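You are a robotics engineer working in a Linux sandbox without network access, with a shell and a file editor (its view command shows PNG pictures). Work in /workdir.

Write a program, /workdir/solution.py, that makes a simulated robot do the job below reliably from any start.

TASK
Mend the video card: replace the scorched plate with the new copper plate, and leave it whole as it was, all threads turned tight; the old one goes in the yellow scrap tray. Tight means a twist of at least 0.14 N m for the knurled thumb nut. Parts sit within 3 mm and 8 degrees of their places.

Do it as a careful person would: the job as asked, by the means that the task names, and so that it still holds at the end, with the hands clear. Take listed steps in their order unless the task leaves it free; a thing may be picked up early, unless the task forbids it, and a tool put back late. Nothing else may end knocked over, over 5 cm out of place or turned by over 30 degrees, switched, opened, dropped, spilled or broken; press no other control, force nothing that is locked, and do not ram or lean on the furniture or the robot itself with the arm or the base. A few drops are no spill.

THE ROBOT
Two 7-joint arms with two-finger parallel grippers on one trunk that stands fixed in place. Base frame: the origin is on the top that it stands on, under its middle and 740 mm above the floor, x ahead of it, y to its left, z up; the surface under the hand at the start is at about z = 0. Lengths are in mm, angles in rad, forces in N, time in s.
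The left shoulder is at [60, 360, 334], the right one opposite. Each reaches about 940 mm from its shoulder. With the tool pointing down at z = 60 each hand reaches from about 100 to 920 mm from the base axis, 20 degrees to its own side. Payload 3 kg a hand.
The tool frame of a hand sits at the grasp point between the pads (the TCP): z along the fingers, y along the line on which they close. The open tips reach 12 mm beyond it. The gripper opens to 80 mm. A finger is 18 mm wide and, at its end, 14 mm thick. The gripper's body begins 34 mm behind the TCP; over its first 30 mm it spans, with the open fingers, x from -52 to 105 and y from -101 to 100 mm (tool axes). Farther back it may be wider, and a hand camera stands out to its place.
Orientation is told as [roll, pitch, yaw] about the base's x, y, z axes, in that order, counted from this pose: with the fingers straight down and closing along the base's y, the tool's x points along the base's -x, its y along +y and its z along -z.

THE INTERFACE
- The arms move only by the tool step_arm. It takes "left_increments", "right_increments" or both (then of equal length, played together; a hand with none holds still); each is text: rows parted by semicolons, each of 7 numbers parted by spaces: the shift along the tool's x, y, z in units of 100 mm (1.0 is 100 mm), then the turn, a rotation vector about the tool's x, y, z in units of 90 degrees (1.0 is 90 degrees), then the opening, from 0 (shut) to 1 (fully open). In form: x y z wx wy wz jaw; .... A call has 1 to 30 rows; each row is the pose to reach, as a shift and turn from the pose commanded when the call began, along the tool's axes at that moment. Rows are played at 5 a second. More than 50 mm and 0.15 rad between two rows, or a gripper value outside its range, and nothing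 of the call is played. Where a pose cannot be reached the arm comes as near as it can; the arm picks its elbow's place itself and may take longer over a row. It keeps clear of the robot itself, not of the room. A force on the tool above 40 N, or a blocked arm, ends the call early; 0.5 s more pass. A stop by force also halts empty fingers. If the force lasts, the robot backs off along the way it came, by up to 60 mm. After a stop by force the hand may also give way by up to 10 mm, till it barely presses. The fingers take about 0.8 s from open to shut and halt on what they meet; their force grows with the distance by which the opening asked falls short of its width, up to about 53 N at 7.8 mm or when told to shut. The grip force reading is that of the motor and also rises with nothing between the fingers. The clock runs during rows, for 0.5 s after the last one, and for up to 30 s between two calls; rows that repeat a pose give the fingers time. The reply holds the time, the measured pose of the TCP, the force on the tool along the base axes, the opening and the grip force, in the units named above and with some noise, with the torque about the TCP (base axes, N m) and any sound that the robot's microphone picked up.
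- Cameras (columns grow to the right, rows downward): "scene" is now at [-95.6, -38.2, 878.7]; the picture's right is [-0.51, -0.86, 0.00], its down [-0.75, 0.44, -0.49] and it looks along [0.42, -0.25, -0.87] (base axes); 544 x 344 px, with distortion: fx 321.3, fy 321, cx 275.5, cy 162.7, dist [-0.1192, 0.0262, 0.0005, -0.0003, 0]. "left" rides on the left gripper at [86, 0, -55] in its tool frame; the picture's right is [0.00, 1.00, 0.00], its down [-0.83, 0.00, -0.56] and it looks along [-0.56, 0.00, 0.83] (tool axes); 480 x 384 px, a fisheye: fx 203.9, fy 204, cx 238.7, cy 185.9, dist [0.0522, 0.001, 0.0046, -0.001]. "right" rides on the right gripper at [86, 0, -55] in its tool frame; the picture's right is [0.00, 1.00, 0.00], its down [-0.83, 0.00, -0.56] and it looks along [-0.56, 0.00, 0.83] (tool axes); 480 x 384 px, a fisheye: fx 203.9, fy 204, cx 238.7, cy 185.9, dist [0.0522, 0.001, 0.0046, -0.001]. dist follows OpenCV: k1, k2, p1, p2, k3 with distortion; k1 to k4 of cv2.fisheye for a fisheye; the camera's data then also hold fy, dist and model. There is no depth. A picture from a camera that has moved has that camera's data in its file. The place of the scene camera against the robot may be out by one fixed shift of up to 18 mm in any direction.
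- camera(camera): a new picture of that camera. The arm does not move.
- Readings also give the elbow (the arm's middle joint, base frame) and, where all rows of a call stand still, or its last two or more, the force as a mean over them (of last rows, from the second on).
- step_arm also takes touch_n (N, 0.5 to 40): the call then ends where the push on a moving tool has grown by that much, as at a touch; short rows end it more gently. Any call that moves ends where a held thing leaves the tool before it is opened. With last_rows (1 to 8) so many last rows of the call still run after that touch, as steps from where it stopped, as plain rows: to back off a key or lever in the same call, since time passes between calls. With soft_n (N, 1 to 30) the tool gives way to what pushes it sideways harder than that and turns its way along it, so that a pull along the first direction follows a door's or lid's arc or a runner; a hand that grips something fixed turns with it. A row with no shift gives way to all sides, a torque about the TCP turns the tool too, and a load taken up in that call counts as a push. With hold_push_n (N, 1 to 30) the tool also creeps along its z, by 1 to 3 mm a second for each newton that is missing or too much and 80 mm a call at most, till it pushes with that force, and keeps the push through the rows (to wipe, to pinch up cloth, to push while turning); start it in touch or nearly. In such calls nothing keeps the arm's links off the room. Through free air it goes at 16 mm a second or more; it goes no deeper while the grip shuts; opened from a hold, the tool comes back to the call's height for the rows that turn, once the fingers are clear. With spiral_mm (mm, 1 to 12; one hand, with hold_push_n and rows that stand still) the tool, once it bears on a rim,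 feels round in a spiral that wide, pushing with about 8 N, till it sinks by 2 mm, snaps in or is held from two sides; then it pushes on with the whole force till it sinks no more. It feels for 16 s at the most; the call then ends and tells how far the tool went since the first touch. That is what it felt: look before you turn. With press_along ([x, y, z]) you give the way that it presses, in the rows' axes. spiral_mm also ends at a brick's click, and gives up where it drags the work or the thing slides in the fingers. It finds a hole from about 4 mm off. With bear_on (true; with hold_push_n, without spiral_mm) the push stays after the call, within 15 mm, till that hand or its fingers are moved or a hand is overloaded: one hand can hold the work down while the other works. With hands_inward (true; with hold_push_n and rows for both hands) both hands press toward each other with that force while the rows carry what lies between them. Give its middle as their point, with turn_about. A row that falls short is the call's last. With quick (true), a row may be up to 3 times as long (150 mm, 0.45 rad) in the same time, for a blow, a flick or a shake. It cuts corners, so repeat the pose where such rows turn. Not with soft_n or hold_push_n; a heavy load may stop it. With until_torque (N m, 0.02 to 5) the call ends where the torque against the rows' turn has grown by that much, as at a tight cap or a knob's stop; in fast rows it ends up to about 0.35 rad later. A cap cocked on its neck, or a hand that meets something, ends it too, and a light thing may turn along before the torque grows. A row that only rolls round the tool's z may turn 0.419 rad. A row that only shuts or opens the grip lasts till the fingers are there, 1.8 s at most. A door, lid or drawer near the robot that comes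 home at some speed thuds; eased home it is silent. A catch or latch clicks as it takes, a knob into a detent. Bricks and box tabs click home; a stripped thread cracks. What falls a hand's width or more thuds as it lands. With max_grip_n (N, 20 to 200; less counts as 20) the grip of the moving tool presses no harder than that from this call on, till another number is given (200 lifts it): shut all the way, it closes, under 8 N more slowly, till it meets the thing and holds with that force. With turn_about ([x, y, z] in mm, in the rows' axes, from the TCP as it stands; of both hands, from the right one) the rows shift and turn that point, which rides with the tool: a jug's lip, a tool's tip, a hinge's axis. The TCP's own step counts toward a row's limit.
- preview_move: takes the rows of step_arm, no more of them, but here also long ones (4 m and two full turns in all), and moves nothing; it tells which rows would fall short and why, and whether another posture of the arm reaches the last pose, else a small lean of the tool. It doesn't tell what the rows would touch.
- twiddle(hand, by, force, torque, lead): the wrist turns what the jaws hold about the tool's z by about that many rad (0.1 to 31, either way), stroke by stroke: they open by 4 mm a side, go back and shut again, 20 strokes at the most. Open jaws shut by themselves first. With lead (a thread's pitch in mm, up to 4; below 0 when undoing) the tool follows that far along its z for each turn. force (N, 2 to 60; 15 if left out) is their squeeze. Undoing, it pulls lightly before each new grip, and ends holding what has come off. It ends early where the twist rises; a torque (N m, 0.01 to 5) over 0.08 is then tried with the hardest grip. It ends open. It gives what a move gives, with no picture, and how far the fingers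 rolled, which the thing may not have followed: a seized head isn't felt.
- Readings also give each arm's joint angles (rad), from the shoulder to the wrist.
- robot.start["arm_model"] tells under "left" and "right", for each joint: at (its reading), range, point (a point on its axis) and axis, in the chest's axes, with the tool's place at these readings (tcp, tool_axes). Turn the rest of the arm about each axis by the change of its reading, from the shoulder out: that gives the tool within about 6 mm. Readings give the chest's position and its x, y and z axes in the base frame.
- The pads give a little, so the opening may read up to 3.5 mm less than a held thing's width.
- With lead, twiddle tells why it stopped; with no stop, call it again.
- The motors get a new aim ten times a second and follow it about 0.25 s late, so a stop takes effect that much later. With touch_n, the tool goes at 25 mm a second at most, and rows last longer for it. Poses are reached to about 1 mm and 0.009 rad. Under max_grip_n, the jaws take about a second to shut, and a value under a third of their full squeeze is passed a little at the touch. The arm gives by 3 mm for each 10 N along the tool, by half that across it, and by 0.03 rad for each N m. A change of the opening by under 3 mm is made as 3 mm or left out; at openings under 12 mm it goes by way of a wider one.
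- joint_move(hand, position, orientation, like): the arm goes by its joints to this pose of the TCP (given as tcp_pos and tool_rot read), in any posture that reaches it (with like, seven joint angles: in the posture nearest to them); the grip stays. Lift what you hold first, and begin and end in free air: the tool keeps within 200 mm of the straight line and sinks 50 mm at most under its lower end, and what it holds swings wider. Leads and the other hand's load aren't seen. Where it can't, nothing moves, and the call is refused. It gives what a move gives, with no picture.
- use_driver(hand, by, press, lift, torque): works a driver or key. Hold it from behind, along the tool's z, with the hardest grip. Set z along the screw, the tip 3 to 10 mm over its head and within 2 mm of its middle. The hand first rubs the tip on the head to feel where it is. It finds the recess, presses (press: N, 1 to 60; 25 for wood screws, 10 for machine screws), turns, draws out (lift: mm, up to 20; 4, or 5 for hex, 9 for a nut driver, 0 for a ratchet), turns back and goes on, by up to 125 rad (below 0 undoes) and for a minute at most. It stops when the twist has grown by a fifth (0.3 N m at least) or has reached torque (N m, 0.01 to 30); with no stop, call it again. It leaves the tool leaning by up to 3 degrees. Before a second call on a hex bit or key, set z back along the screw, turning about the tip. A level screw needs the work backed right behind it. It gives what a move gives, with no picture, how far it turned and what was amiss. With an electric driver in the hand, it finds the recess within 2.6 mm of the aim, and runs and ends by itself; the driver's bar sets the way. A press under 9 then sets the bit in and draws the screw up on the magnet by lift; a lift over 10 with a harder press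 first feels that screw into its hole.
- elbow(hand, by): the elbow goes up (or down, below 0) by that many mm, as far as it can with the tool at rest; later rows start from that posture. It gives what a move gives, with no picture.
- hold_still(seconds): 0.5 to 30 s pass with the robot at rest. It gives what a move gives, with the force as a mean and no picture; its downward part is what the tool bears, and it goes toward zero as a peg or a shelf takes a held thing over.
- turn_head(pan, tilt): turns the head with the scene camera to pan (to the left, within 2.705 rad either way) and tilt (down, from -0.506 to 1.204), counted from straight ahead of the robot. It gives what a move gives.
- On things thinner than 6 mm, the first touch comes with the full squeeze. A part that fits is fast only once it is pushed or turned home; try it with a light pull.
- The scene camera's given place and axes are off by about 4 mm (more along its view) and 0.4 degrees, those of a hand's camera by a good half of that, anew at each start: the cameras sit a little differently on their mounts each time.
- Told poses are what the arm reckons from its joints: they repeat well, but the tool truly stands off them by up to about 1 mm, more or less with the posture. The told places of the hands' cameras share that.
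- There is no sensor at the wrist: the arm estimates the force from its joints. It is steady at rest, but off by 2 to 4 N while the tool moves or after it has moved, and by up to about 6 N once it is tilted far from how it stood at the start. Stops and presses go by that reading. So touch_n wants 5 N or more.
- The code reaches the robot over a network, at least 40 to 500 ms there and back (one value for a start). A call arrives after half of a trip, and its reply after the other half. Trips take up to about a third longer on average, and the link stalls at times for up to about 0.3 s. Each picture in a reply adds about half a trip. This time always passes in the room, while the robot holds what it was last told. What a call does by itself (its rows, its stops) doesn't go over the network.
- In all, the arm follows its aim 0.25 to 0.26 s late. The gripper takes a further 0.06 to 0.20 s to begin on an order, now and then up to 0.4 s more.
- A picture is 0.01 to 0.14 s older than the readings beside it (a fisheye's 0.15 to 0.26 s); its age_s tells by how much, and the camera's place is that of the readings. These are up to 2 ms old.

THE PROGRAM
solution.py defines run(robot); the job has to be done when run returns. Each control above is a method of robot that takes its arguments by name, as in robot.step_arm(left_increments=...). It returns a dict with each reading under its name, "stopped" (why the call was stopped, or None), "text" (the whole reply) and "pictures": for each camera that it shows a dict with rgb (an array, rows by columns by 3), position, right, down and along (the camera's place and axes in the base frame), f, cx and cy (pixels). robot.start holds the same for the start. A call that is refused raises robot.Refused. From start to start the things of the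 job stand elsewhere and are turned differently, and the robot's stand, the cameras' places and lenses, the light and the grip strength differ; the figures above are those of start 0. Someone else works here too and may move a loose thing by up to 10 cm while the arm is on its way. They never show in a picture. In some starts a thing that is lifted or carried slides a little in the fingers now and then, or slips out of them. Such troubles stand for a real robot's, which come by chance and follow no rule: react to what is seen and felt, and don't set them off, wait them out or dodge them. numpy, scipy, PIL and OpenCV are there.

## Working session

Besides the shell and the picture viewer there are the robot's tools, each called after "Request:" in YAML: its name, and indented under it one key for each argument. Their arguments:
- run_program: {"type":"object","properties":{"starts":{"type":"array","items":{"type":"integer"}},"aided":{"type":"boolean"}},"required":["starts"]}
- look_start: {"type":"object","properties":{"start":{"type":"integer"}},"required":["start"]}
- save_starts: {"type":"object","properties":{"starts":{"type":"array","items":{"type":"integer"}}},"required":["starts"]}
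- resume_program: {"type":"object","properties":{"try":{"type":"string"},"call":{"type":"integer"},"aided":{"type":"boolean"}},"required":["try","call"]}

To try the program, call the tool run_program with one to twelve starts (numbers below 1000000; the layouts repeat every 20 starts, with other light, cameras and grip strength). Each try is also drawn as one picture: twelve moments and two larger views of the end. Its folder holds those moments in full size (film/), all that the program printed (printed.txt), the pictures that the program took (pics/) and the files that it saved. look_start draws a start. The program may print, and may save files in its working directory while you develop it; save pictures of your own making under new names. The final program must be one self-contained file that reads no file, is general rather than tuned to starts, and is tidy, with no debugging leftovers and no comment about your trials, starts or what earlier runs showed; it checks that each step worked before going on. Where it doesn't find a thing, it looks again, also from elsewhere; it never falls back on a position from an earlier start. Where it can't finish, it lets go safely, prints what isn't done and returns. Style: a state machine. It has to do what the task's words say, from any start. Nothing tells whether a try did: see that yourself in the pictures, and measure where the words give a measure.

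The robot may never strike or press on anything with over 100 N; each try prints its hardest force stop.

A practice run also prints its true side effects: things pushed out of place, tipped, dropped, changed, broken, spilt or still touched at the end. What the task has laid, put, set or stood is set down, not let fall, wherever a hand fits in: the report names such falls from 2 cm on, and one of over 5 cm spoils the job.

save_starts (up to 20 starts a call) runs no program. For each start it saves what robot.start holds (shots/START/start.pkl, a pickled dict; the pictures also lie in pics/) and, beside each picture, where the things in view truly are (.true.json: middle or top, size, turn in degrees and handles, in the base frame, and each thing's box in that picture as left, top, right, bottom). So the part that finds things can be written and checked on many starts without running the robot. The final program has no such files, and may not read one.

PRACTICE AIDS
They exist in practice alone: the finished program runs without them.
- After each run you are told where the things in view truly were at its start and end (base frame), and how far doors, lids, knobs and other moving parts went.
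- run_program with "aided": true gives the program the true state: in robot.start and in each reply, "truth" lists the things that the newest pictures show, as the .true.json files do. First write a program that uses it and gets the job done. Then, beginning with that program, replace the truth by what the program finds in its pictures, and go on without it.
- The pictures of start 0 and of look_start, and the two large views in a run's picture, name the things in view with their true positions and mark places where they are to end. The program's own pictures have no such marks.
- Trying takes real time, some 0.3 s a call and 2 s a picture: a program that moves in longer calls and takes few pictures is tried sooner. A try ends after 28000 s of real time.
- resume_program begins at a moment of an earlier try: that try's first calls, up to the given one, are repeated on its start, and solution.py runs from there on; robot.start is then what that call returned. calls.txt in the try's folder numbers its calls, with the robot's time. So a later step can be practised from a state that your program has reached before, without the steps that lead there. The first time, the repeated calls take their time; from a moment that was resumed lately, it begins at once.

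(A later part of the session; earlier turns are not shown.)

```bash
cd /workdir && wc -l src/* && cat src/10_geometry* src/20_kinematics* src/30_planner*
```

```text
  108 src/10_geometry.py
  149 src/20_kinematics.py
  221 src/30_planner.py
  178 src/40_arm.py
  256 src/50_vision.py
  207 src/55_things.py
  267 src/60_handling.py
  421 src/70_job.py
 1807 total
"""Mends a video card: swaps the scorched plate under its cooler for the new copper plate.

Lengths are in mm, angles in rad, forces in N. A pose is a 4 x 4 matrix in the base frame.
"""
import contextlib
import copy
import dataclasses
import enum
import itertools
import math

import cv2
import numpy as np
from scipy.sparse.csgraph import dijkstra
from scipy.spatial.transform import Rotation

# ----------------------------------------------------------------------------- geometry

FINGERS_DOWN = np.diag([-1.0, 1.0, -1.0, 1.0])
inv = np.linalg.inv
norm = np.linalg.norm


def wrap(angle, period=2 * math.pi):
    return (angle + period / 2) % period - period / 2


def pose(position=(0, 0, 0), turn=(0, 0, 0)):
    matrix = np.eye(4)
    matrix[:3, :3] = Rotation.from_rotvec(np.asarray(turn, float)).as_matrix()
    matrix[:3, 3] = position
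    return matrix


def level(x, y, z=0.0, yaw=0.0):
    return pose((x, y, z), (0, 0, yaw))


def shifted(matrix, x=0.0, y=0.0, z=0.0):
    return level(x, y, z) @ matrix


def at_height(matrix, z):
    return shifted(matrix, z=z - matrix[2, 3])


def yaw_of(matrix):
    return math.atan2(matrix[1, 0], matrix[0, 0])


def tilt_of(matrix):
    return math.acos(min(1.0, abs(matrix[2, 2])))


def turn_of(matrix):
    return Rotation.from_matrix(matrix[:3, :3]).as_rotvec()


def carry(matrix, points):
    """Points given in the frame of a pose, in the frame that the pose is given in."""
    return np.asarray(points, float) @ matrix[:3, :3].T + matrix[:3, 3]


def carry_each(matrices, points):
    return np.array([carry(matrix, points) for matrix in matrices])


def gap(a, b):
    """Distance and angle between two poses."""
    between = inv(a) @ b
    return norm(between[:3, 3]), norm(turn_of(between))


def blend(a, b, share):
    between = inv(a) @ b
    return a @ pose(between[:3, 3] * share, turn_of(between) * share)


def densify(path, step, turn_step):
    """The poses after the first along a path, no more than a step apart."""
    poses = []
    for a, b in zip(path, path[1:]):
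        distance, angle = gap(a, b)
        count = max(1, math.ceil(distance / step - 1e-6), math.ceil(angle / turn_step - 1e-6))
        poses += [blend(a, b, i / count) for i in range(1, count + 1)]
    return poses


def grid(xs, ys, z=0.0):
    return np.stack(np.broadcast_arrays(*np.meshgrid(xs, ys), z), -1)


class Box:
    """A solid block, given by the pose of the middle of its top and its size."""

    def __init__(self, top, size):
        self.half = np.array(size, float) / 2
        self.to_box = inv(top @ level(0, 0, -self.half[2]))
        self.top = top[2, 3] + np.abs(top[2, :2]) @ self.half[:2]

    def distance(self, points):
        beyond = np.abs(carry(self.to_box, points)) - self.half
        return norm(np.maximum(beyond, 0), axis=-1) + np.minimum(beyond.max(-1), 0)

    def ground_distance(self, points):
        return norm(np.maximum(np.abs(carry(self.to_box, points)[..., :2]) - self.half[:2], 0), axis=-1)


# ----------------------------------------------------------------------------- the robot's shape

SIDE = {'right': 1.0, 'left': -1.0}
JOINT_OFFSETS = [(0, 0, 0), (0, 0, -1), (0, 316, 1), (82.5, 0, 1), (-82.5, 384, -1), (0, 0, 1), (88, 0, 1)]
JOINT_SIGNS = np.array([1, 1, 1, -1, 1, -1, 1])
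TOOL_LENGTH = 207.0
JOINT_LOW = np.array([-2.862, -1.728, -2.862, 0.105, -2.862, -0.576, -3.648])
JOINT_HIGH = np.array([2.862, 1.728, 2.862, 3.037, 2.862, 3.124, 2.077])

# Balls (x, y, z, radius) that cover each link in its own frame; the last frame is the tool's.
LINK_BALLS = [
    [(0, -80, 0, 58), (0, -30, 0, 60), (0, -10, -60, 58), (0, 0, -120, 58), (0, 0, -170, 58)],
    [(0, 0, 30, 60), (0, 0, 80, 58), (0, -60, 15, 58), (0, -120, 0, 58), (0, -170, 0, 58)],
    [(0, 0, -60, 55), (0, 0, -100, 58), (40, 25, -35, 55), (82, 60, 0, 55), (82, 20, 0, 55)],
    [(0, 0, 20, 55), (0, 0, 60, 55), (-40, 35, 25, 55), (-82, 95, 0, 58), (-82, 60, 0, 55)],
    [(0, 0, -220, 58), (0, 45, -180, 48), (0, 75, -135, 35), (0, 85, -95, 35), (0, 90, -55, 38),
     (0, 55, 0, 50), (0, 80, 0, 50)],
    [(0, 0, 0, 50), (0, 0, -15, 48), (45, 15, 0, 50), (88, 35, 0, 48), (88, -10, 0, 48)],
    [],
    [(0, 0, -130, 46), (87, 0, -63, 22), (70, 0, -90, 18), (45, 0, -115, 22)]
    + [(0, y, z, 31) for y in (-72, -36, 0, 36, 72) for z in (-82, -65)],
]
BALL_LINK = np.array([link for link, balls in enumerate(LINK_BALLS) for _ in balls])
BALL_CENTRE = np.array([ball[:3] for balls in LINK_BALLS for ball in balls], float)
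BALL_RADIUS = np.array([ball[3] for balls in LINK_BALLS for ball in balls], float)


def other(hand):
    return 'left' if hand == 'right' else 'right'


def shoulder(hand):
    return np.array([60.0, -360.0 * SIDE[hand], 334.0])


def about_z(angle):
    cos, sin = np.cos(angle), np.sin(angle)
    matrix = np.zeros(np.shape(angle) + (3, 3))
    matrix[..., 0, 0], matrix[..., 0, 1], matrix[..., 1, 0], matrix[..., 1, 1] = cos, -sin, sin, cos
    matrix[..., 2, 2] = 1
    return matrix


def about_x(quarters):
    return np.array([[1.0, 0, 0], [0, 1 - abs(quarters), -quarters], [0, quarters, 1 - abs(quarters)]])


def mirrored(hand, matrix):
    """The left arm is the right one's mirror image: turns a pose of the one into that of the other."""
    mirror = np.diag([1.0, SIDE[hand], 1.0, 1.0])
    return mirror @ matrix @ mirror


def link_frames(joints):
    """Origins and axes of the right arm's seven links and its tool, for any array of postures."""
    angles = np.asarray(joints, float) * JOINT_SIGNS + [0, 0, 0, 0, 0, math.pi, math.pi]
    origin = np.broadcast_to(shoulder('right'), angles.shape[:-1] + (3,))
    rotation = np.eye(3)
    origins, rotations = [], []
    for index, (across, along, quarters) in enumerate(JOINT_OFFSETS):
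        origin = origin + rotation @ np.array([across, -along * quarters, 0.0])
        rotation = rotation @ about_x(quarters) @ about_z(angles[..., index])
        origins.append(origin)
        rotations.append(rotation)
    origins.append(origin + rotation[..., 2] * TOOL_LENGTH)
    return np.stack(origins, -2), np.stack(rotations + [rotation], -3)


def tool_pose(hand, joints):
    origins, rotations = link_frames(joints)
    matrix = level(*origins[-1])
    matrix[:3, :3] = rotations[-1]
    return mirrored(hand, matrix)


def arm_shape(hand, joints, load=np.zeros((1, 3))):
    """The centres of an arm's balls, the places of points in its tool's frame, and the downward part of its z."""
    origins, rotations = link_frames(joints)
    side = (1, SIDE[hand], 1)
    balls = origins[..., BALL_LINK, :] + (rotations[..., BALL_LINK, :, :] * BALL_CENTRE[:, None, :]).sum(-1)
    points = origins[..., -1:, :] + (load * side) @ np.swapaxes(rotations[..., -1, :, :], -1, -2)
    return balls * side, points * side, -rotations[..., -1, 2, 2]


def postures_at(hand, tool, wrist_step=0.04):
    """The arm's postures that give a tool pose, swept over the last joint's range."""
    tool = mirrored(hand, tool)
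    q7 = np.arange(JOINT_LOW[6], JOINT_HIGH[6], wrist_step)
    wrist = tool[:3, :3] @ about_z(-q7 - math.pi) @ about_x(-1)
    wrist_point = tool[:3, 3] - tool[:3, 2] * TOOL_LENGTH - 88 * wrist[..., 0]
    back = np.einsum('nij,ni->nj', wrist, shoulder('right') - wrist_point)
    upper, fore = math.hypot(316, 82.5), math.hypot(384, 82.5)
    cosine = (upper ** 2 + fore ** 2 - (back * back).sum(-1)) / (2 * upper * fore)
    q4 = math.pi + math.atan2(82.5, 316) + math.atan2(82.5, 384) - np.arccos(np.clip(cosine, -1, 1))
    across = 82.5 - 82.5 * np.cos(q4) + 316 * np.sin(q4)
    along = -384 - 316 * np.cos(q4) - 82.5 * np.sin(q4)
    sine = back[:, 2] / across
    exists = (np.abs(cosine) < 1) & (np.abs(sine) < 1)
    first = np.arcsin(np.clip(sine, -1, 1))
    found = []
    for q5 in (first, wrap(math.pi - first)):
        q6 = np.arctan2(along, across * np.cos(q5)) - np.arctan2(back[:, 1], back[:, 0])
        rest = wrist @ about_z(-q6) @ about_x(-1) @ about_z(-q5) @ about_x(1) @ about_z(q4) @ about_x(-1)
        q2 = np.arccos(np.clip(rest[:, 2, 2], -1, 1))
        for sign in (1, -1):
            q1 = np.arctan2(sign * rest[:, 1, 2], sign * rest[:, 0, 2])
            q3 = np.arctan2(sign * rest[:, 2, 1], -sign * rest[:, 2, 0])
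            bend = wrap(math.pi - q6 - 1.27) + 1.27
            found.append(np.stack([q1, sign * q2, q3, q4, q5, bend, q7], -1)[exists])
    found = np.concatenate(found)
    return found[((found > JOINT_LOW) & (found < JOINT_HIGH)).all(-1)]


def least_motion(jacobian, error):
    square = np.swapaxes(jacobian, 1, 2) @ jacobian + 1e-5 * np.eye(6)
    return (jacobian @ np.linalg.solve(square, error[..., None]))[..., 0]


def follow(hand, postures, tools):
    """How postures go on along close tool poses with the least joint motion; nan where they can't."""
    joints = np.array(postures, float)
    course = np.full((len(joints), len(tools), 7), np.nan)
    alive = np.arange(len(joints))
    for index, tool in enumerate(mirrored(hand, np.array(tools))):
        moving = alive
        for _ in range(12):
            now = joints[moving]
            origins, rotations = link_frames(now)
            twist = tool[:3, :3] @ np.swapaxes(rotations[:, -1], 1, 2)
            turn = (twist[:, [2, 0, 1], [1, 2, 0]] - twist[:, [1, 2, 0], [2, 0, 1]]) / 2
            error = np.concatenate([(tool[:3, 3] - origins[:, -1]) / 1000, turn], -1)
            axes = rotations[:, :7, :, 2] * JOINT_SIGNS[:, None]
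            jacobian = np.concatenate([np.cross(axes, origins[:, -1:] - origins[:, :7]) / 1000, axes], -1)
            step = least_motion(jacobian, error)
            stuck = ((now <= JOINT_LOW) & (step < 0)) | ((now >= JOINT_HIGH) & (step > 0))
            if stuck.any():
                step = least_motion(jacobian * ~stuck[..., None], error)
            size = np.abs(step).max(-1)
            joints[moving] = np.clip(now + step / np.maximum(size / 0.2, 1)[:, None], JOINT_LOW, JOINT_HIGH)
            moving = moving[(size > 0.05) | (norm(error, axis=-1) > 0.02)]
            if not len(moving):
                break
        alive = np.setdiff1d(alive, moving)
        if not len(alive):
            break
        course[alive, index] = joints[alive]
    return course


# ----------------------------------------------------------------------------- keeping clear

BASE_KEEP_OUT = 94.0
MAST_BAR = Box(level(-16, 0, 104), (178, 54, 18))
BASE_FEET = [Box(level(-30, y, 80), (130, 150, 80)) for y in (-360, 360)]
NEAR_BALLS, FAR_BALLS, MOVING_BALLS, HAND_BALLS = BALL_LINK <= 2, BALL_LINK >= 4, BALL_LINK >= 2, BALL_LINK == 7
SELF_PAIRS = (BALL_LINK[NEAR_BALLS, None] < 2) | (BALL_LINK[FAR_BALLS] > 4)
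SELF_GAPS = BALL_RADIUS[NEAR_BALLS, None] + BALL_RADIUS[FAR_BALLS] + np.choose(BALL_LINK[FAR_BALLS] - 4, (24, 11, 0, 19))
UNSEEN_HEIGHT = 285.0
WORK_RADIUS = 470.0
TRAVEL_HEIGHT = 115.0
TRAVEL_TILT = 0.75
AMPLE_SLACK = 16.0
WRIST_ROOM = 206.0
COLUMN_ROOM = 235.0
JOINT_WEIGHTS = np.array([1, 1, 1, 1, 0.7, 0.7, 0.25])


def distances(a, b):
    square = (a * a).sum(-1)[..., :, None] + (b * b).sum(-1)[..., None, :] - 2 * a @ np.swapaxes(b, -1, -2)
    return np.sqrt(np.maximum(square, 0))


def mast_distance(points):
    x, y, z = np.moveaxis(points, -1, 0)
    radius = np.hypot(x, y)
    foot = np.hypot(np.maximum(radius - 50, 0), np.maximum(z - 48, 0))
    neck = np.hypot(np.maximum(radius - 40, 0), np.maximum(z - 120, 0))
    pole = np.hypot(x + 0.22 * np.maximum(z - 100, 0), y) - 28
    return np.minimum(np.minimum(foot, neck), np.minimum(pole, MAST_BAR.distance(points)))


def raised(hand, tool, rise):
    """A tool's pose lifted. Near the arm's own column it moves out once it is clear, and leans to give the wrist room."""
    away = (tool[:3, 3] - shoulder(hand)) * (1, 1, 0)
    top = shifted(tool, *away[:2] / norm(away) * np.clip(min(rise - 35, COLUMN_ROOM - norm(away)), 0, None), rise)
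    out = (carry(top, (0, 0, -TOOL_LENGTH)) - shoulder(hand)) * (1, 1, 0)
    lean = min(min(rise, top[2, 3] - 70) / 100, (WRIST_ROOM - norm(out)) / TOOL_LENGTH)
    return pose(top[:3, 3], max(lean, 0.0) * np.cross((0, 0, 1), out) / norm(out)) @ level(*-top[:3, 3]) @ top


def way_up(hand, tool):
    """Poses from a tool's up to the height of travel."""
    rise = max(TRAVEL_HEIGHT - tool[2, 3], 35)
    return [raised(hand, tool, rise * share) for share in (0, 0.3, 0.62, 1)]


class Room:
    """What the arms keep clear of: the robot itself, the table and the things seen on it.

    Away from the place of work, and everywhere until that has been seen, they stay high.
    """

    def __init__(self):
        self.work = None
        self.tall = []
        self.low = {}
        self.joints = {}
        self.load = np.zeros((0, 3))
        self.passed = {hand: np.zeros((0, 7)) for hand in SIDE}

    def tall_slack(self, balls, radius):
        """By how many mm balls are clear of the robot's fixed parts and the tall things, beyond the margins."""
        parts = [mast_distance(balls) - 7]
        for side in SIDE:
            column = norm(balls[..., :2] - shoulder(side)[:2], axis=-1) - BASE_KEEP_OUT
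            parts.append(np.maximum(column, balls[..., 2] - 190))
        parts += [foot.distance(balls) - 20 for foot in BASE_FEET]
        parts += [solid.distance(balls) - 8 for solid in self.tall]
        return (np.minimum.reduce(parts) - radius).min(-1)

    def fixed_slack(self, balls, radius):
        """The same for all that doesn't move."""
        underside = balls[..., 2] - radius
        seen = -1000.0 if self.work is None else WORK_RADIUS - norm(balls[..., :2] - self.work, axis=-1) - radius
        parts = [np.maximum(underside - UNSEEN_HEIGHT, seen), 4 * (underside - 12)]
        parts += [5 * (solid.distance(balls) - radius) for solid in self.low.values()]
        return np.minimum(np.minimum.reduce(parts).min(-1), self.tall_slack(balls, radius))

    def hand_slack(self, tools):
        return self.fixed_slack(carry_each(tools, BALL_CENTRE[HAND_BALLS]), BALL_RADIUS[HAND_BALLS])

    def slack(self, hand, joints, travelling=False):
        """By how many mm postures are clear of everything, beyond the margins."""
        joints = np.asarray(joints, float)
        balls, held, down = arm_shape(hand, np.nan_to_num(joints), np.vstack([(0, 0, 0), self.load]))
        moving, radius = balls[..., MOVING_BALLS, :], BALL_RADIUS[MOVING_BALLS]
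        own = distances(balls[..., NEAR_BALLS, :], balls[..., FAR_BALLS, :]) - SELF_GAPS
        partner = arm_shape(other(hand), self.joints[other(hand)])[0]
        ends = np.sort(200 * np.minimum(joints - JOINT_LOW, JOINT_HIGH - joints) - 8, -1)
        parts = [
            ends[..., 0] if travelling else np.maximum(ends[..., 0], np.minimum(ends[..., 1] - 10, 9)),
            100 * (joints[..., 3] - 0.5),
            own[..., SELF_PAIRS].min(-1),
            ((distances(moving, partner) - BALL_RADIUS).min(-1) - radius - 25).min(-1),
            self.fixed_slack(moving, radius),
        ]
        if travelling:
            tcp = held[..., 0, :]
            parts += [self.fixed_slack(held, np.r_[20.0, np.zeros(len(self.load))]), 3 * (tcp[..., 2] - TRAVEL_HEIGHT + 12)]
            parts += [300 * (down - math.cos(TRAVEL_TILT))] + [solid.distance(tcp) - 55 for solid in self.tall]
        return np.where(np.isnan(joints).any(-1), -1000.0, np.minimum.reduce(parts))

    def slack_along(self, hand, postures, tools):
        return self.slack(hand, follow(hand, postures, tools)).min(-1)

    def starts_for(self, hand, tools, most=24):
        """Postures at the first of close tool poses that can follow the rest, with their least slack."""
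        postures = postures_at(hand, tools[0])
        postures = postures[np.abs(postures[:, 2]) < 2.3]
        slack = self.slack(hand, postures, travelling=True)
        postures, slack = postures[slack > 0], slack[slack > 0]
        keep = np.unique(np.linspace(0, len(postures) - 1, min(most, len(postures))).astype(int))
        postures, slack = postures[keep], slack[keep]
        if len(postures) and len(tools) > 1:
            slack = np.minimum(slack, self.slack_along(hand, postures, tools[1:]))
        return postures[slack > 0], slack[slack > 0]

    def plans(self, hand, options, wanted, from_here=False):
        """The best of the (cost, path, detail) options, which come cheapest first, as (posture, path, detail)."""
        joints, found, effort = self.joints[hand], [], 0
        least = -4.0 if from_here else 0.0
        for cost, path, detail in options:
            better = sum(merit > AMPLE_SLACK - cost - 3 for _, merit, *_ in found)
            if better >= wanted or effort > (25 if better else 60 if found else 120):
                break
            tools = densify(path, 30, 0.3)
            if self.hand_slack(tools or path).min() <= least:
                continue
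            effort += 1
            if from_here:
                postures, slack = joints[None], self.slack_along(hand, [joints], tools)
            else:
                postures, slack = self.starts_for(hand, path[:1] + tools)
            if len(slack) and slack.max() > least:
                merit = np.minimum(slack, AMPLE_SLACK) + 0.02 * np.minimum(slack, 60) - cost
                score = merit - 1.5 * np.abs(postures - joints) @ JOINT_WEIGHTS
                found.append((score.max(), merit.max(), postures[score.argmax()], path, detail))
        return [item[2:] for item in sorted(found, key=lambda item: -item[0])]

    def can_stand(self, hand, tool):
        return self.hand_slack([tool])[0] > 0 and (self.slack(hand, postures_at(hand, tool, 0.08)) > 0).any()

    def can_reach(self, hand, path):
        """Whether the arm can follow a path that begins at the height of travel."""
        return self.hand_slack(path).min() > 0 and len(self.starts_for(hand, path[:1] + densify(path, 30, 0.3))[0]) > 0

    def free_between(self, hand, a, b):
        span = np.abs(b - a).max()
        share = np.linspace(0, 1, 3 + int(span / 0.04))
        slack = self.slack(hand, a + share[:, None] * (b - a), travelling=True)
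        near_ends = np.minimum(min(slack[0] - 2, 0) + 40 * span * share,
                               min(slack[-1] - 2, 0) + 40 * span * (1 - share))
        return (slack >= np.minimum(near_ends, 15)).all()

    def waypoints(self, hand, start, goal, seed):
        """Free postures round two ends and between them, the more and the farther out the higher the seed."""
        chance = np.random.default_rng(seed)
        ends = [tool_pose(hand, start), tool_pose(hand, goal)]
        ways = [(0, 0, 1)] + [(math.cos(yaw), math.sin(yaw), 0.3) for yaw in np.arange(8) * math.pi / 4 + seed]
        groups = [(3, follow(hand, [end], [shifted(tool, *30 * i * np.array(way)) for i in range(1, 9)])[0, 1::2])
                  for end, tool in zip((start, goal), ends) for way in ways]
        for end in (start, goal):
            groups += [(12, end + chance.normal(0, spread, (150, 7))) for spread in (0.1, 0.25)]
        between = []
        for share in chance.random(80 + 80 * seed):
            position = ends[0][:3, 3] + share * (ends[1] - ends[0])[:3, 3] + chance.normal(0, 140 + 40 * seed, 3)
            position[2] = max(position[2], TRAVEL_HEIGHT + 50 * chance.random())
            tool = pose(position, chance.normal(0, (0.25, 0.25, 0))) @ level(0, 0, 0, 7 * chance.random()) @ FINGERS_DOWN
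            between.append(postures_at(hand, tool, 0.1))
        between = chance.permutation(np.concatenate(between))[:1200 + 1200 * seed]
        between[:, 6] = start[6] + chance.uniform(-0.2, 1.2, len(between)) * (goal - start)[6]
        between[:, 6] += chance.normal(0, 0.4 + 0.3 * seed, len(between))
        groups.append((220 + 120 * seed, between))
        return np.concatenate([group[self.slack(hand, group, travelling=True) > 16][:count] for count, group in groups])

    def route(self, hand, start, goal, seed=0):
        """Postures that lead from one to another by straight joint moves, or None."""
        if seed == 0 and self.free_between(hand, start, goal):
            return [goal]
        passed = self.passed[hand][-60:]
        passed = passed[self.slack(hand, passed, travelling=True) > 16]
        nodes = np.vstack([start, goal, passed, self.waypoints(hand, start, goal, seed)])
        length = norm((nodes[:, None] - nodes) * JOINT_WEIGHTS, axis=-1)
        cost = length + 0.3 * length ** 2 + 0.3
        cost[0, 1] = 0
        free = set()
        for _ in range(600):
            before = dijkstra(cost, indices=0, return_predecessors=True)[1]
            if before[1] < 0:
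                return None
            chain = [1]
            while chain[0] != 0:
                chain.insert(0, before[chain[0]])
            edges = [edge for edge in zip(chain, chain[1:]) if edge not in free]
            for i, j in edges:
                if self.free_between(hand, nodes[i], nodes[j]):
                    free.add((i, j))
                else:
                    cost[i, j] = cost[j, i] = 0
            if free.issuperset(edges):
                self.passed[hand] = np.unique(np.vstack([passed, nodes[chain]]), axis=0)
                return list(nodes[chain[1:]])
        return None

    def height_under(self, points, margin):
        """The top of the highest low thing near each point."""
        tops = [np.where(solid.ground_distance(points) < margin, solid.top, 0.0) for solid in self.low.values()]
        return np.maximum.reduce(tops + [np.zeros(points.shape[:-1])])

    def skim(self, path, underside):
        """A path's poses, each set as low as lets points of the tool's frame pass over the things on the table."""
        tools = path[:1] + densify(path, 20, 0.2)
        points = carry_each(tools, underside)
        lifts = (np.maximum(self.height_under(points, 30) + 11, 38) - points[..., 2]).max(-1)
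        heights = np.array([tool[2, 3] for tool in tools]) + lifts
        steps = np.arange(len(tools))
        heights = (heights - 15 * np.abs(steps[:, None] - steps)).max(-1)
        return [at_height(tool, z) for tool, z in zip(tools, heights)]
```

```bash
cd /workdir && cat src/40_arm* src/50_vision*
```

```text
# ----------------------------------------------------------------------------- moving an arm

REST = np.array([-1.2, -0.15, 0.0, 1.9, 0.0, 1.8, -0.8])
ROLL_STEP = 0.4
TURN_STEP = 0.14
HOP = 0.4
FULL_GRIP = 200


class Trouble(Exception):
    """A step did not work out; the job looks again and tries anew."""


class NoWay(Trouble):
    """The arm can't get to where it is needed."""


class Bumped(Trouble):
    """The arm has met something on a way that seemed free."""


def rows_text(start, rows):
    """(pose, opening) rows as the robot takes them, with turns that count on past a half turn."""
    lines, before = [], np.zeros(3)
    for tool, jaw in rows:
        step = inv(start) @ tool
        turn = turn_of(step)
        axis = turn / max(norm(turn), 1e-9)
        before = min((turn, turn - 2 * math.pi * axis), key=lambda choice: norm(choice - before))
        lines.append(' '.join('%.5f' % value for value in (*step[:3, 3] / 100, *before / (math.pi / 2), jaw)))
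    return '; '.join(lines)


def rolled(tool, angle, rise=0.0):
    """Close poses that turn the tool clockwise about the upright through its grasp point while it rises."""
    axis, step = (np.array([0.0, 0.0, 1.0]), ROLL_STEP) if tilt_of(tool) < 0.05 else (-tool[2, :3], TURN_STEP)
    count = math.ceil(abs(angle) / step)
    return [shifted(tool @ pose(turn=axis * angle * i / count), z=rise * i / count) for i in range(1, count + 1)]


class Arm:
    """One arm: its readings, the pose it was last told, its camera and its moves."""

    def __init__(self, robot, hand, room):
        self.robot, self.hand, self.room = robot, hand, room
        self.take(robot.start)
        self.aim = self.tool.copy()
        self.jaw = min(1.0, self.width / 80)
        self.lens_shift, self.calibrated = np.zeros(6), False
        self.whites = [white_of(robot.start['pictures'][hand])]

    def take(self, reply):
        def reading(name):
            return np.array(reply[f'{self.hand}_{name}'], float)

        self.stopped = reply['stopped']
        self.tool = pose(reading('tcp_pos'), Rotation.from_euler('xyz', reading('tool_rot')).as_rotvec()) @ FINGERS_DOWN
        self.force = reading('mean force' if f'{self.hand}_mean force' in reply else 'force')
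        self.twist = reading('moment')[2]
        self.width = float(reading('grip_width'))
        self.joints = self.room.joints[self.hand] = reading('joint angles')

    def look(self):
        picture = self.robot.camera(camera=self.hand)['pictures'][self.hand]
        if self.tool[2, 3] > UNSEEN_HEIGHT:
            self.whites.append(white_of(picture))
        return View(picture, self.lens_shift, self.tool, self.width, np.median(self.whites, 0))

    def play(self, rows, **options):
        """Plays (pose, opening) rows; tells whether the arm got to the last one."""
        for first in range(0, len(rows), 30):
            part = rows[first:first + 30]
            self.take(self.robot.step_arm(**{self.hand + '_increments': rows_text(self.aim, part)}, **options))
            self.aim, self.jaw = part[-1]
            distance, angle = gap(self.aim, self.tool)
            if self.stopped or distance > 6 or angle > 0.06:
                self.aim = self.tool.copy()
                return False
        return True

    def move(self, *path, speed=120.0, jaw=None, rest=0, **options):
        jaw = self.jaw if jaw is None else jaw
        tools = densify([self.aim, *path], speed / 5, TURN_STEP)
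        return self.play([(tool, jaw) for tool in tools + tools[-1:] * rest], **options)

    def set_jaw(self, width, **options):
        return self.play([(self.aim, min(1.0, width / 80))] * 3, **options)

    def settle(self, target, lever=10.0, close=0.35):
        """Corrects the aim till the tool stands at a pose that it is near, coming down on it each time."""
        for _ in range(5):
            miss = inv(self.tool) @ target
            ends = np.array([(-lever, 0, 0), (lever, 0, 0)])
            if norm((carry(miss, ends) - ends) * (1, 1, 0.6), axis=-1).max() < close:
                return
            aim = self.aim @ blend(np.eye(4), miss, 0.65)
            if not self.move(shifted(aim, z=4), aim, speed=40, rest=1):
                raise Trouble('the hand did not get to its place')

    def lower(self, depth, force=5.0, speed=15.0):
        """Goes straight down till it touches; tells whether it did."""
        self.move(shifted(self.aim, z=-depth), speed=speed, touch_n=force)
        return bool(self.stopped)

    def feel_round(self, radius, force=5.0):
        """Bears down and feels round in a spiral for the opening that the held thing fits."""
        down = self.aim[2, :3] * -1
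        self.play([(self.aim, self.jaw)] * 3, hold_push_n=force, spiral_mm=radius, press_along=down.tolist())
        self.aim = self.tool.copy()

    def hover(self, tool, rise, **options):
        """Goes up or down to a height over a pose."""
        now = self.aim[2, 3] - tool[2, 3]
        rises = np.linspace(now, rise, 2 + int(abs(rise - now) / 22))[1:]
        return self.move(*(raised(self.hand, tool, height) for height in rises), **options)

    def rise(self, height=TRAVEL_HEIGHT, **options):
        if self.aim[2, 3] < height - 1:
            self.hover(self.aim, height - self.aim[2, 3], **options)

    def can_follow(self, path):
        rows = densify([self.aim, *path], 400, 1.5)
        if len(rows) > 30:
            rows = rows[:3] + rows[3:-3:math.ceil((len(rows) - 6) / 24)] + rows[-3:]
        text = rows_text(self.aim, [(tool, self.jaw) for tool in rows])
        return 'would fall short' not in self.robot.preview_move(**{self.hand + '_increments': text})['text']

    def hop(self, joints):
        tool = tool_pose(self.hand, joints)
        angles = Rotation.from_matrix((tool @ FINGERS_DOWN)[:3, :3]).as_euler('xyz')
        try:
            self.take(self.robot.joint_move(hand=self.hand, position=tool[:3, 3].tolist(),
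                                            orientation=angles.tolist(), like=joints.tolist()))
        except self.robot.Refused:
            return False
        arrived = not self.stopped and gap(tool, self.tool)[0] < 6
        self.aim = tool if arrived else self.tool.copy()
        if self.stopped:
            raise Bumped('the arm met something on its way')
        return arrived and norm(np.subtract(*link_frames([joints, self.joints])[0]), axis=-1).max() < 35

    def travel(self, goal):
        """Goes to a posture through free air, in hops short enough to keep to the route; tells whether it got there."""
        for seed in range(3):
            route = self.room.route(self.hand, self.joints, goal, seed)
            if route is None:
                continue
            hops = []
            for a, b in zip([self.joints] + route, route):
                count = max(1, math.ceil(np.abs((b - a) * JOINT_WEIGHTS).max() / HOP))
                hops += [a + (b - a) * i / count for i in range(1, count + 1)]
            if all(self.hop(joints) for joints in hops):
                return True
        return False

    def stand_by(self):
        self.rise()
        return self.travel(REST)

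    def get_ready(self, options, wanted=6):
        """Travels to the start of the best (cost, path, detail) option that it can follow; gives the detail."""
        self.rise()
        plans = self.room.plans(self.hand, options, wanted)
        for _ in range(min(6, len(plans))):
            posture, path, detail = plans.pop(0)
            if self.travel(posture) and self.can_follow(path):
                return detail
            plans.sort(key=lambda plan: np.abs(plan[0] - posture).max() < 0.4)
        raise NoWay('the arm found no way')

    def way_on(self, options):
        """The detail of the best option that the arm can follow as it stands."""
        for _, path, detail in self.room.plans(self.hand, options, 3, from_here=True)[:8]:
            if self.can_follow(path):
                return detail
        raise NoWay('the arm found no way on')


# ----------------------------------------------------------------------------- seeing

HAND_CAMERA = np.array([86.0, 0.0, -55.0])


class View:
    """A picture with its camera's model. A hand's view also knows the tool's pose and the opening.

    Its value is the brightness as a multiple of the picture's usual one.
    """

    def __init__(self, picture, lens_shift=np.zeros(6), tool=None, width=80.0, white=np.ones(3)):
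        self.told = level(*picture['position'])
        axes = np.array([picture['right'], picture['down'], picture['along']], float).T
        self.told[:3, :3] = Rotation.from_matrix(axes).as_matrix()
        self.focal = np.array([picture['f'], picture.get('fy', picture['f'])], float)
        self.centre = np.array([picture['cx'], picture['cy']], float)
        self.dist = np.array(picture['dist'], float)
        self.fisheye = picture['model'] == 'fisheye'
        self.tool, self.width = tool, width
        self.rgb = cv2.GaussianBlur(np.asarray(picture['rgb'] / white, np.float32), (0, 0), 0.7)
        self.hue, self.saturation, value = cv2.split(cv2.cvtColor(self.rgb, cv2.COLOR_RGB2HSV))
        self.value = value / np.median(value[value > 25])
        self.correct(lens_shift)

    def correct(self, lens_shift):
        self.camera = self.told @ pose(lens_shift[:3], lens_shift[3:])
        self.eye = self.camera[:3, 3]

    def bend(self, radius):
        """The lens's factor on an angle from the axis (fisheye) or on its tangent."""
        terms = self.dist if self.fisheye else self.dist[[0, 1, 4]]
        return 1 + sum(k * radius ** (2 * i + 2) for i, k in enumerate(terms))

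    def project(self, points):
        local = (np.asarray(points, float) - self.eye) @ self.camera[:3, :3]
        sideways = norm(local[..., :2], axis=-1, keepdims=True) + 1e-9
        angle = np.arctan2(sideways, local[..., 2:])
        radius = angle if self.fisheye else np.tan(np.minimum(angle, 1.0))
        return local[..., :2] / sideways * radius * self.bend(radius) * self.focal + self.centre

    def on_plane(self, pixels, z):
        flat = (np.asarray(pixels, float) - self.centre) / self.focal
        radius = bent = norm(flat, axis=-1, keepdims=True) + 1e-9
        for _ in range(10):
            radius = bent / self.bend(radius)
        angle = radius if self.fisheye else np.arctan(radius)
        ray = np.concatenate([flat / bent * np.sin(angle), np.cos(angle)], -1) @ self.camera[:3, :3].T
        return self.eye + ray * (self.eye[2] - z) / np.maximum(-ray[..., 2:], 0.02)

    def shows(self, points):
        """Which points lie in the picture and are not hidden by the camera's own hand."""
        pixels = self.project(points)
        shown = ((pixels > 3) & (pixels < np.array(self.rgb.shape[1::-1]) - 4)).all(-1)
        if self.tool is None:
            return shown
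        shown &= norm(pixels - self.centre, axis=-1) < 228
        ray = carry(inv(self.tool), points) - HAND_CAMERA
        shown &= ray[..., 2] > -0.37 * ray[..., 0]
        for x in (11, 0, -11):
            share = (x - HAND_CAMERA[0]) / np.minimum(ray[..., 0], -1e-6)
            y, z = np.abs(share * ray[..., 1]) - self.width / 2, HAND_CAMERA[2] + share * ray[..., 2]
            shown &= ~((share < 1.05) & (z < 15) & (y > -3) & (y < 26 - 0.6 * z))
        return shown

    def sample(self, image, pixels):
        grid = np.asarray(pixels, np.float32).reshape(-1, 2)
        rows = np.resize(grid, (len(grid) // 1024 + 1, 1024, 2))
        values = cv2.remap(np.asarray(image, np.float32), rows, None, cv2.INTER_LINEAR, borderMode=cv2.BORDER_REPLICATE)
        return values.reshape(-1, *image.shape[2:])[:len(grid)].reshape(np.shape(pixels)[:-1] + image.shape[2:])


def white_of(picture):
    """A hand camera's colour cast, from the white body of the hand at the bottom of its picture."""
    body = np.median(picture['rgb'][-40:-10, 150:330].reshape(-1, 3), 0) + 1.0
    return body / body.mean()


def colour_at(views, colour, points):
    """For each view and point: 1 where it has the colour, 0 where not, nan where it isn't shown."""
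    return np.array([np.where(view.shows(points), view.sample(colour(view), view.project(points)), np.nan)
                     for view in views])


def mean_of(values, axis=None, least=1):
    """The mean of what is known, and 0 where too little is."""
    known = np.isfinite(values).sum(axis)
    return np.where(known >= least, np.nansum(values, axis) / np.maximum(known, 1), 0.0)


def hue_within(view, middle, spread):
    return np.abs(wrap(view.hue - middle, 360)) < spread


def red(view):
    return hue_within(view, 2, 12) & (view.saturation > 0.36) & (view.value > 0.3)


def copper(view):
    return hue_within(view, 23, 8) & (view.saturation > 0.46) & (view.value > 0.55)


def brown(view):
    return hue_within(view, 22, 18) & (view.saturation > 0.15) & (view.value < 0.95)


def yellow(view):
    return hue_within(view, 42, 9) & (view.saturation > 0.6) & (view.value > 0.3)


def blue(view):
    return hue_within(view, 204, 20) & (view.saturation > 0.28) & (view.value > 0.2)


def wood(view):
    return hue_within(view, 39, 9) & (np.abs(view.saturation - 0.44) < 0.16) & (view.value > 0.6)


def bare(view):
    return blue(view) | wood(view)


def pale(view):
    return (view.saturation < 0.22) & (view.value > 0.6)


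def grey(view):
    return (view.saturation < 0.24) | (view.value < 0.35)


def paper(view):
    return (view.saturation < 0.27) * np.clip(view.value / 0.7, 0, 1) ** 2


def redness(view):
    return view.rgb[..., 0] - view.rgb[..., 1]


def warmth(view):
    return view.rgb[..., 0] - view.rgb[..., 2]


def yellowness(view):
    return (view.rgb[..., 0] + view.rgb[..., 1]) / 2 - 2 * view.rgb[..., 2]


def whiteness(view):
    return view.rgb.min(-1)


def darkness(view):
    return -view.rgb.max(-1)


def any_colour(view):
    return view.rgb


def rectangle(length, width, spacing):
    """Points round a rectangle, its corners left out, with their outward normals."""
    rim = []
    for normal, reach, span in (((1, 0), length, width), ((-1, 0), length, width),
                                ((0, 1), width, length), ((0, -1), width, length)):
        for along in np.linspace(-span / 2, span / 2, round(span / spacing) + 2)[1:-1]:
            rim.append((normal[0] * reach / 2 + normal[1] * along, normal[1] * reach / 2 + normal[0] * along, *normal))
    return np.array(rim)


def circle(x, radius, count, outward=1):
    angles = (np.arange(count) + 0.5) * 2 * math.pi / count
    cos, sin = np.cos(angles), np.sin(angles)
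    return np.stack([x + radius * cos, radius * sin, outward * cos, outward * sin], -1)


def wall(rim, top, foot):
    """Outline rows (x, y, normal x, normal y, top, foot) of an upright wall."""
    return np.column_stack([rim, np.tile([top, foot], (len(rim), 1))])


def outline_seen(kind, place, view):
    """A thing's outline as a view sees it: a wall that faces the camera ends at its foot, and its top hides what's behind."""
    eye, outline = carry(inv(place), view.eye), kind.outline
    facing = ((eye[:2] - outline[:, :2]) * outline[:, 2:4]).sum(-1) > 0
    points = np.column_stack([outline[:, :2], np.where(facing, outline[:, 5], outline[:, 4])])
    normals = np.column_stack([outline[:, 2:4], np.zeros(len(outline))])
    at_top = points + (eye - points) * (points[:, 2:] / (points[:, 2:] - eye[2]))
    hidden = (points[:, 2] < 0) & (np.abs(at_top[:, :2]) < np.array(kind.face) / 2).all(-1)
    shown = view.shows(carry(place, np.nan_to_num(points))) & ~np.isnan(points[:, 2]) & ~hidden
    return points[shown], normals[shown]


def find_edges(view, image, place, points, normals, reach):
    """Where a grey image falls off across an outline, or a coloured one changes: pixels, normals and strengths."""
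    pixels = view.project(carry(place, points))
    along = view.project(carry(place, points + 0.1 * np.cross(normals, (0, 0, 1)))) - pixels
    across = along[:, ::-1] * (1, -1) / (norm(along, axis=-1, keepdims=True) + 1e-9)
    outward = view.project(carry(place, points + 0.1 * normals)) - pixels
    across *= np.where((across * outward).sum(-1, keepdims=True) < 0, -1, 1)
    width = np.clip(reach * view.focal[0] / norm(carry(place, points) - view.eye, axis=-1), 2, 30)[:, None]
    steps = np.arange(-math.ceil(width.max()) - 1.5, math.ceil(width.max()) + 2, 0.5)
    line = pixels[:, None] + steps[:, None] * across[:, None]
    profile = sum(view.sample(image, line + side * across[:, None, ::-1] * (1, -1)) for side in (-1, 0, 1)) / 3
    fall, steps = profile[:, :-4] - profile[:, 4:], steps[2:-2]
    if fall.ndim == 3:
        fall = norm(fall, axis=-1) / 2
    best = np.clip((fall * np.exp(-(steps / width) ** 2 / 2) * (np.abs(steps) <= width)).argmax(1), 1, len(steps) - 2)
    before, peak, after = (fall[np.arange(len(best)), best + i] for i in (-1, 0, 1))
    offset = steps[best] + 0.5 * np.clip((after - before) / np.maximum(4 * peak - 2 * before - 2 * after, 1e-3), -1, 1)
    return pixels + offset[:, None] * across, across, peak


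LYING_FLAT = (30, 30, 1e-3, 1e-5, 1e-5, 0.5)
ANY_POSE = (30, 30, 30, 0.3, 0.3, 0.5)
LENS_SPREAD = (3, 3, 3, 0.005, 0.005, 0.005)


def fit_outline(views, kind, channel, start, spread=LYING_FLAT, reach=8.0, frame=None, calibrate=False):
    """Moves a thing's outline onto the edges in views. Gives its pose and the share of it that lies on edges.

    The spread tells how freely it shifts and turns, in its own frame or in the given one.
    With calibrate, the views' camera is corrected as well, and the correction is given third.
    """
    images = [channel(view) for view in views]
    spread = np.array(tuple(spread) + (LENS_SPREAD if calibrate else ()), float)
    change, frame = np.zeros(len(spread)), start if frame is None else frame

    def placed(values):
        for view in views if calibrate else ():
            view.correct(values[6:])
        return frame @ pose(values[:3], values[3:6]) @ inv(frame) @ start

    def misses(values):
        trial = placed(values)
        return np.concatenate([((view.project(carry(trial, points)) - pixels) * across).sum(-1)
                               for view, points, pixels, across, _ in found])

    for window in (reach, reach, reach / 2, reach / 4, 1.0, 0.7):
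        place, found = placed(change), []
        for view, image in zip(views, images):
            points, normals = outline_seen(kind, place, view)
            if len(points) >= 0.2 * len(kind.outline):
                found.append((view, points, *find_edges(view, image, place, points, normals, window)))
        if not found:
            return place, 0.0, change[6:]
        strength = np.concatenate([item[4] for item in found])
        trust = np.clip(strength / max(12.0, 0.6 * np.median(strength)), 0, 1) ** 2
        miss = misses(change)
        slope = np.stack([misses(change + 1e-4 * unit) - miss for unit in np.eye(len(change))], -1) / 1e-4 * spread
        step = np.zeros(len(change))
        for scale in np.geomspace(max(0.6, window), 0.6, 6):
            weight = trust / (1 + ((miss + slope @ step) / scale) ** 2) ** 2 / scale ** 2
            step = -np.linalg.solve(slope.T * weight @ slope + np.eye(len(step)), slope.T * weight @ miss + change / spread)
        change = change + step * spread
    ranges = np.concatenate([norm(carry(place, points) - view.eye, axis=-1) / view.focal[0] for view, points, *_ in found])
    on_edges = (np.abs(misses(change)) < np.maximum(1.0, 0.35 / ranges)) & (trust > 0.2)
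    return placed(change), float(on_edges.mean()), change[6:]
```

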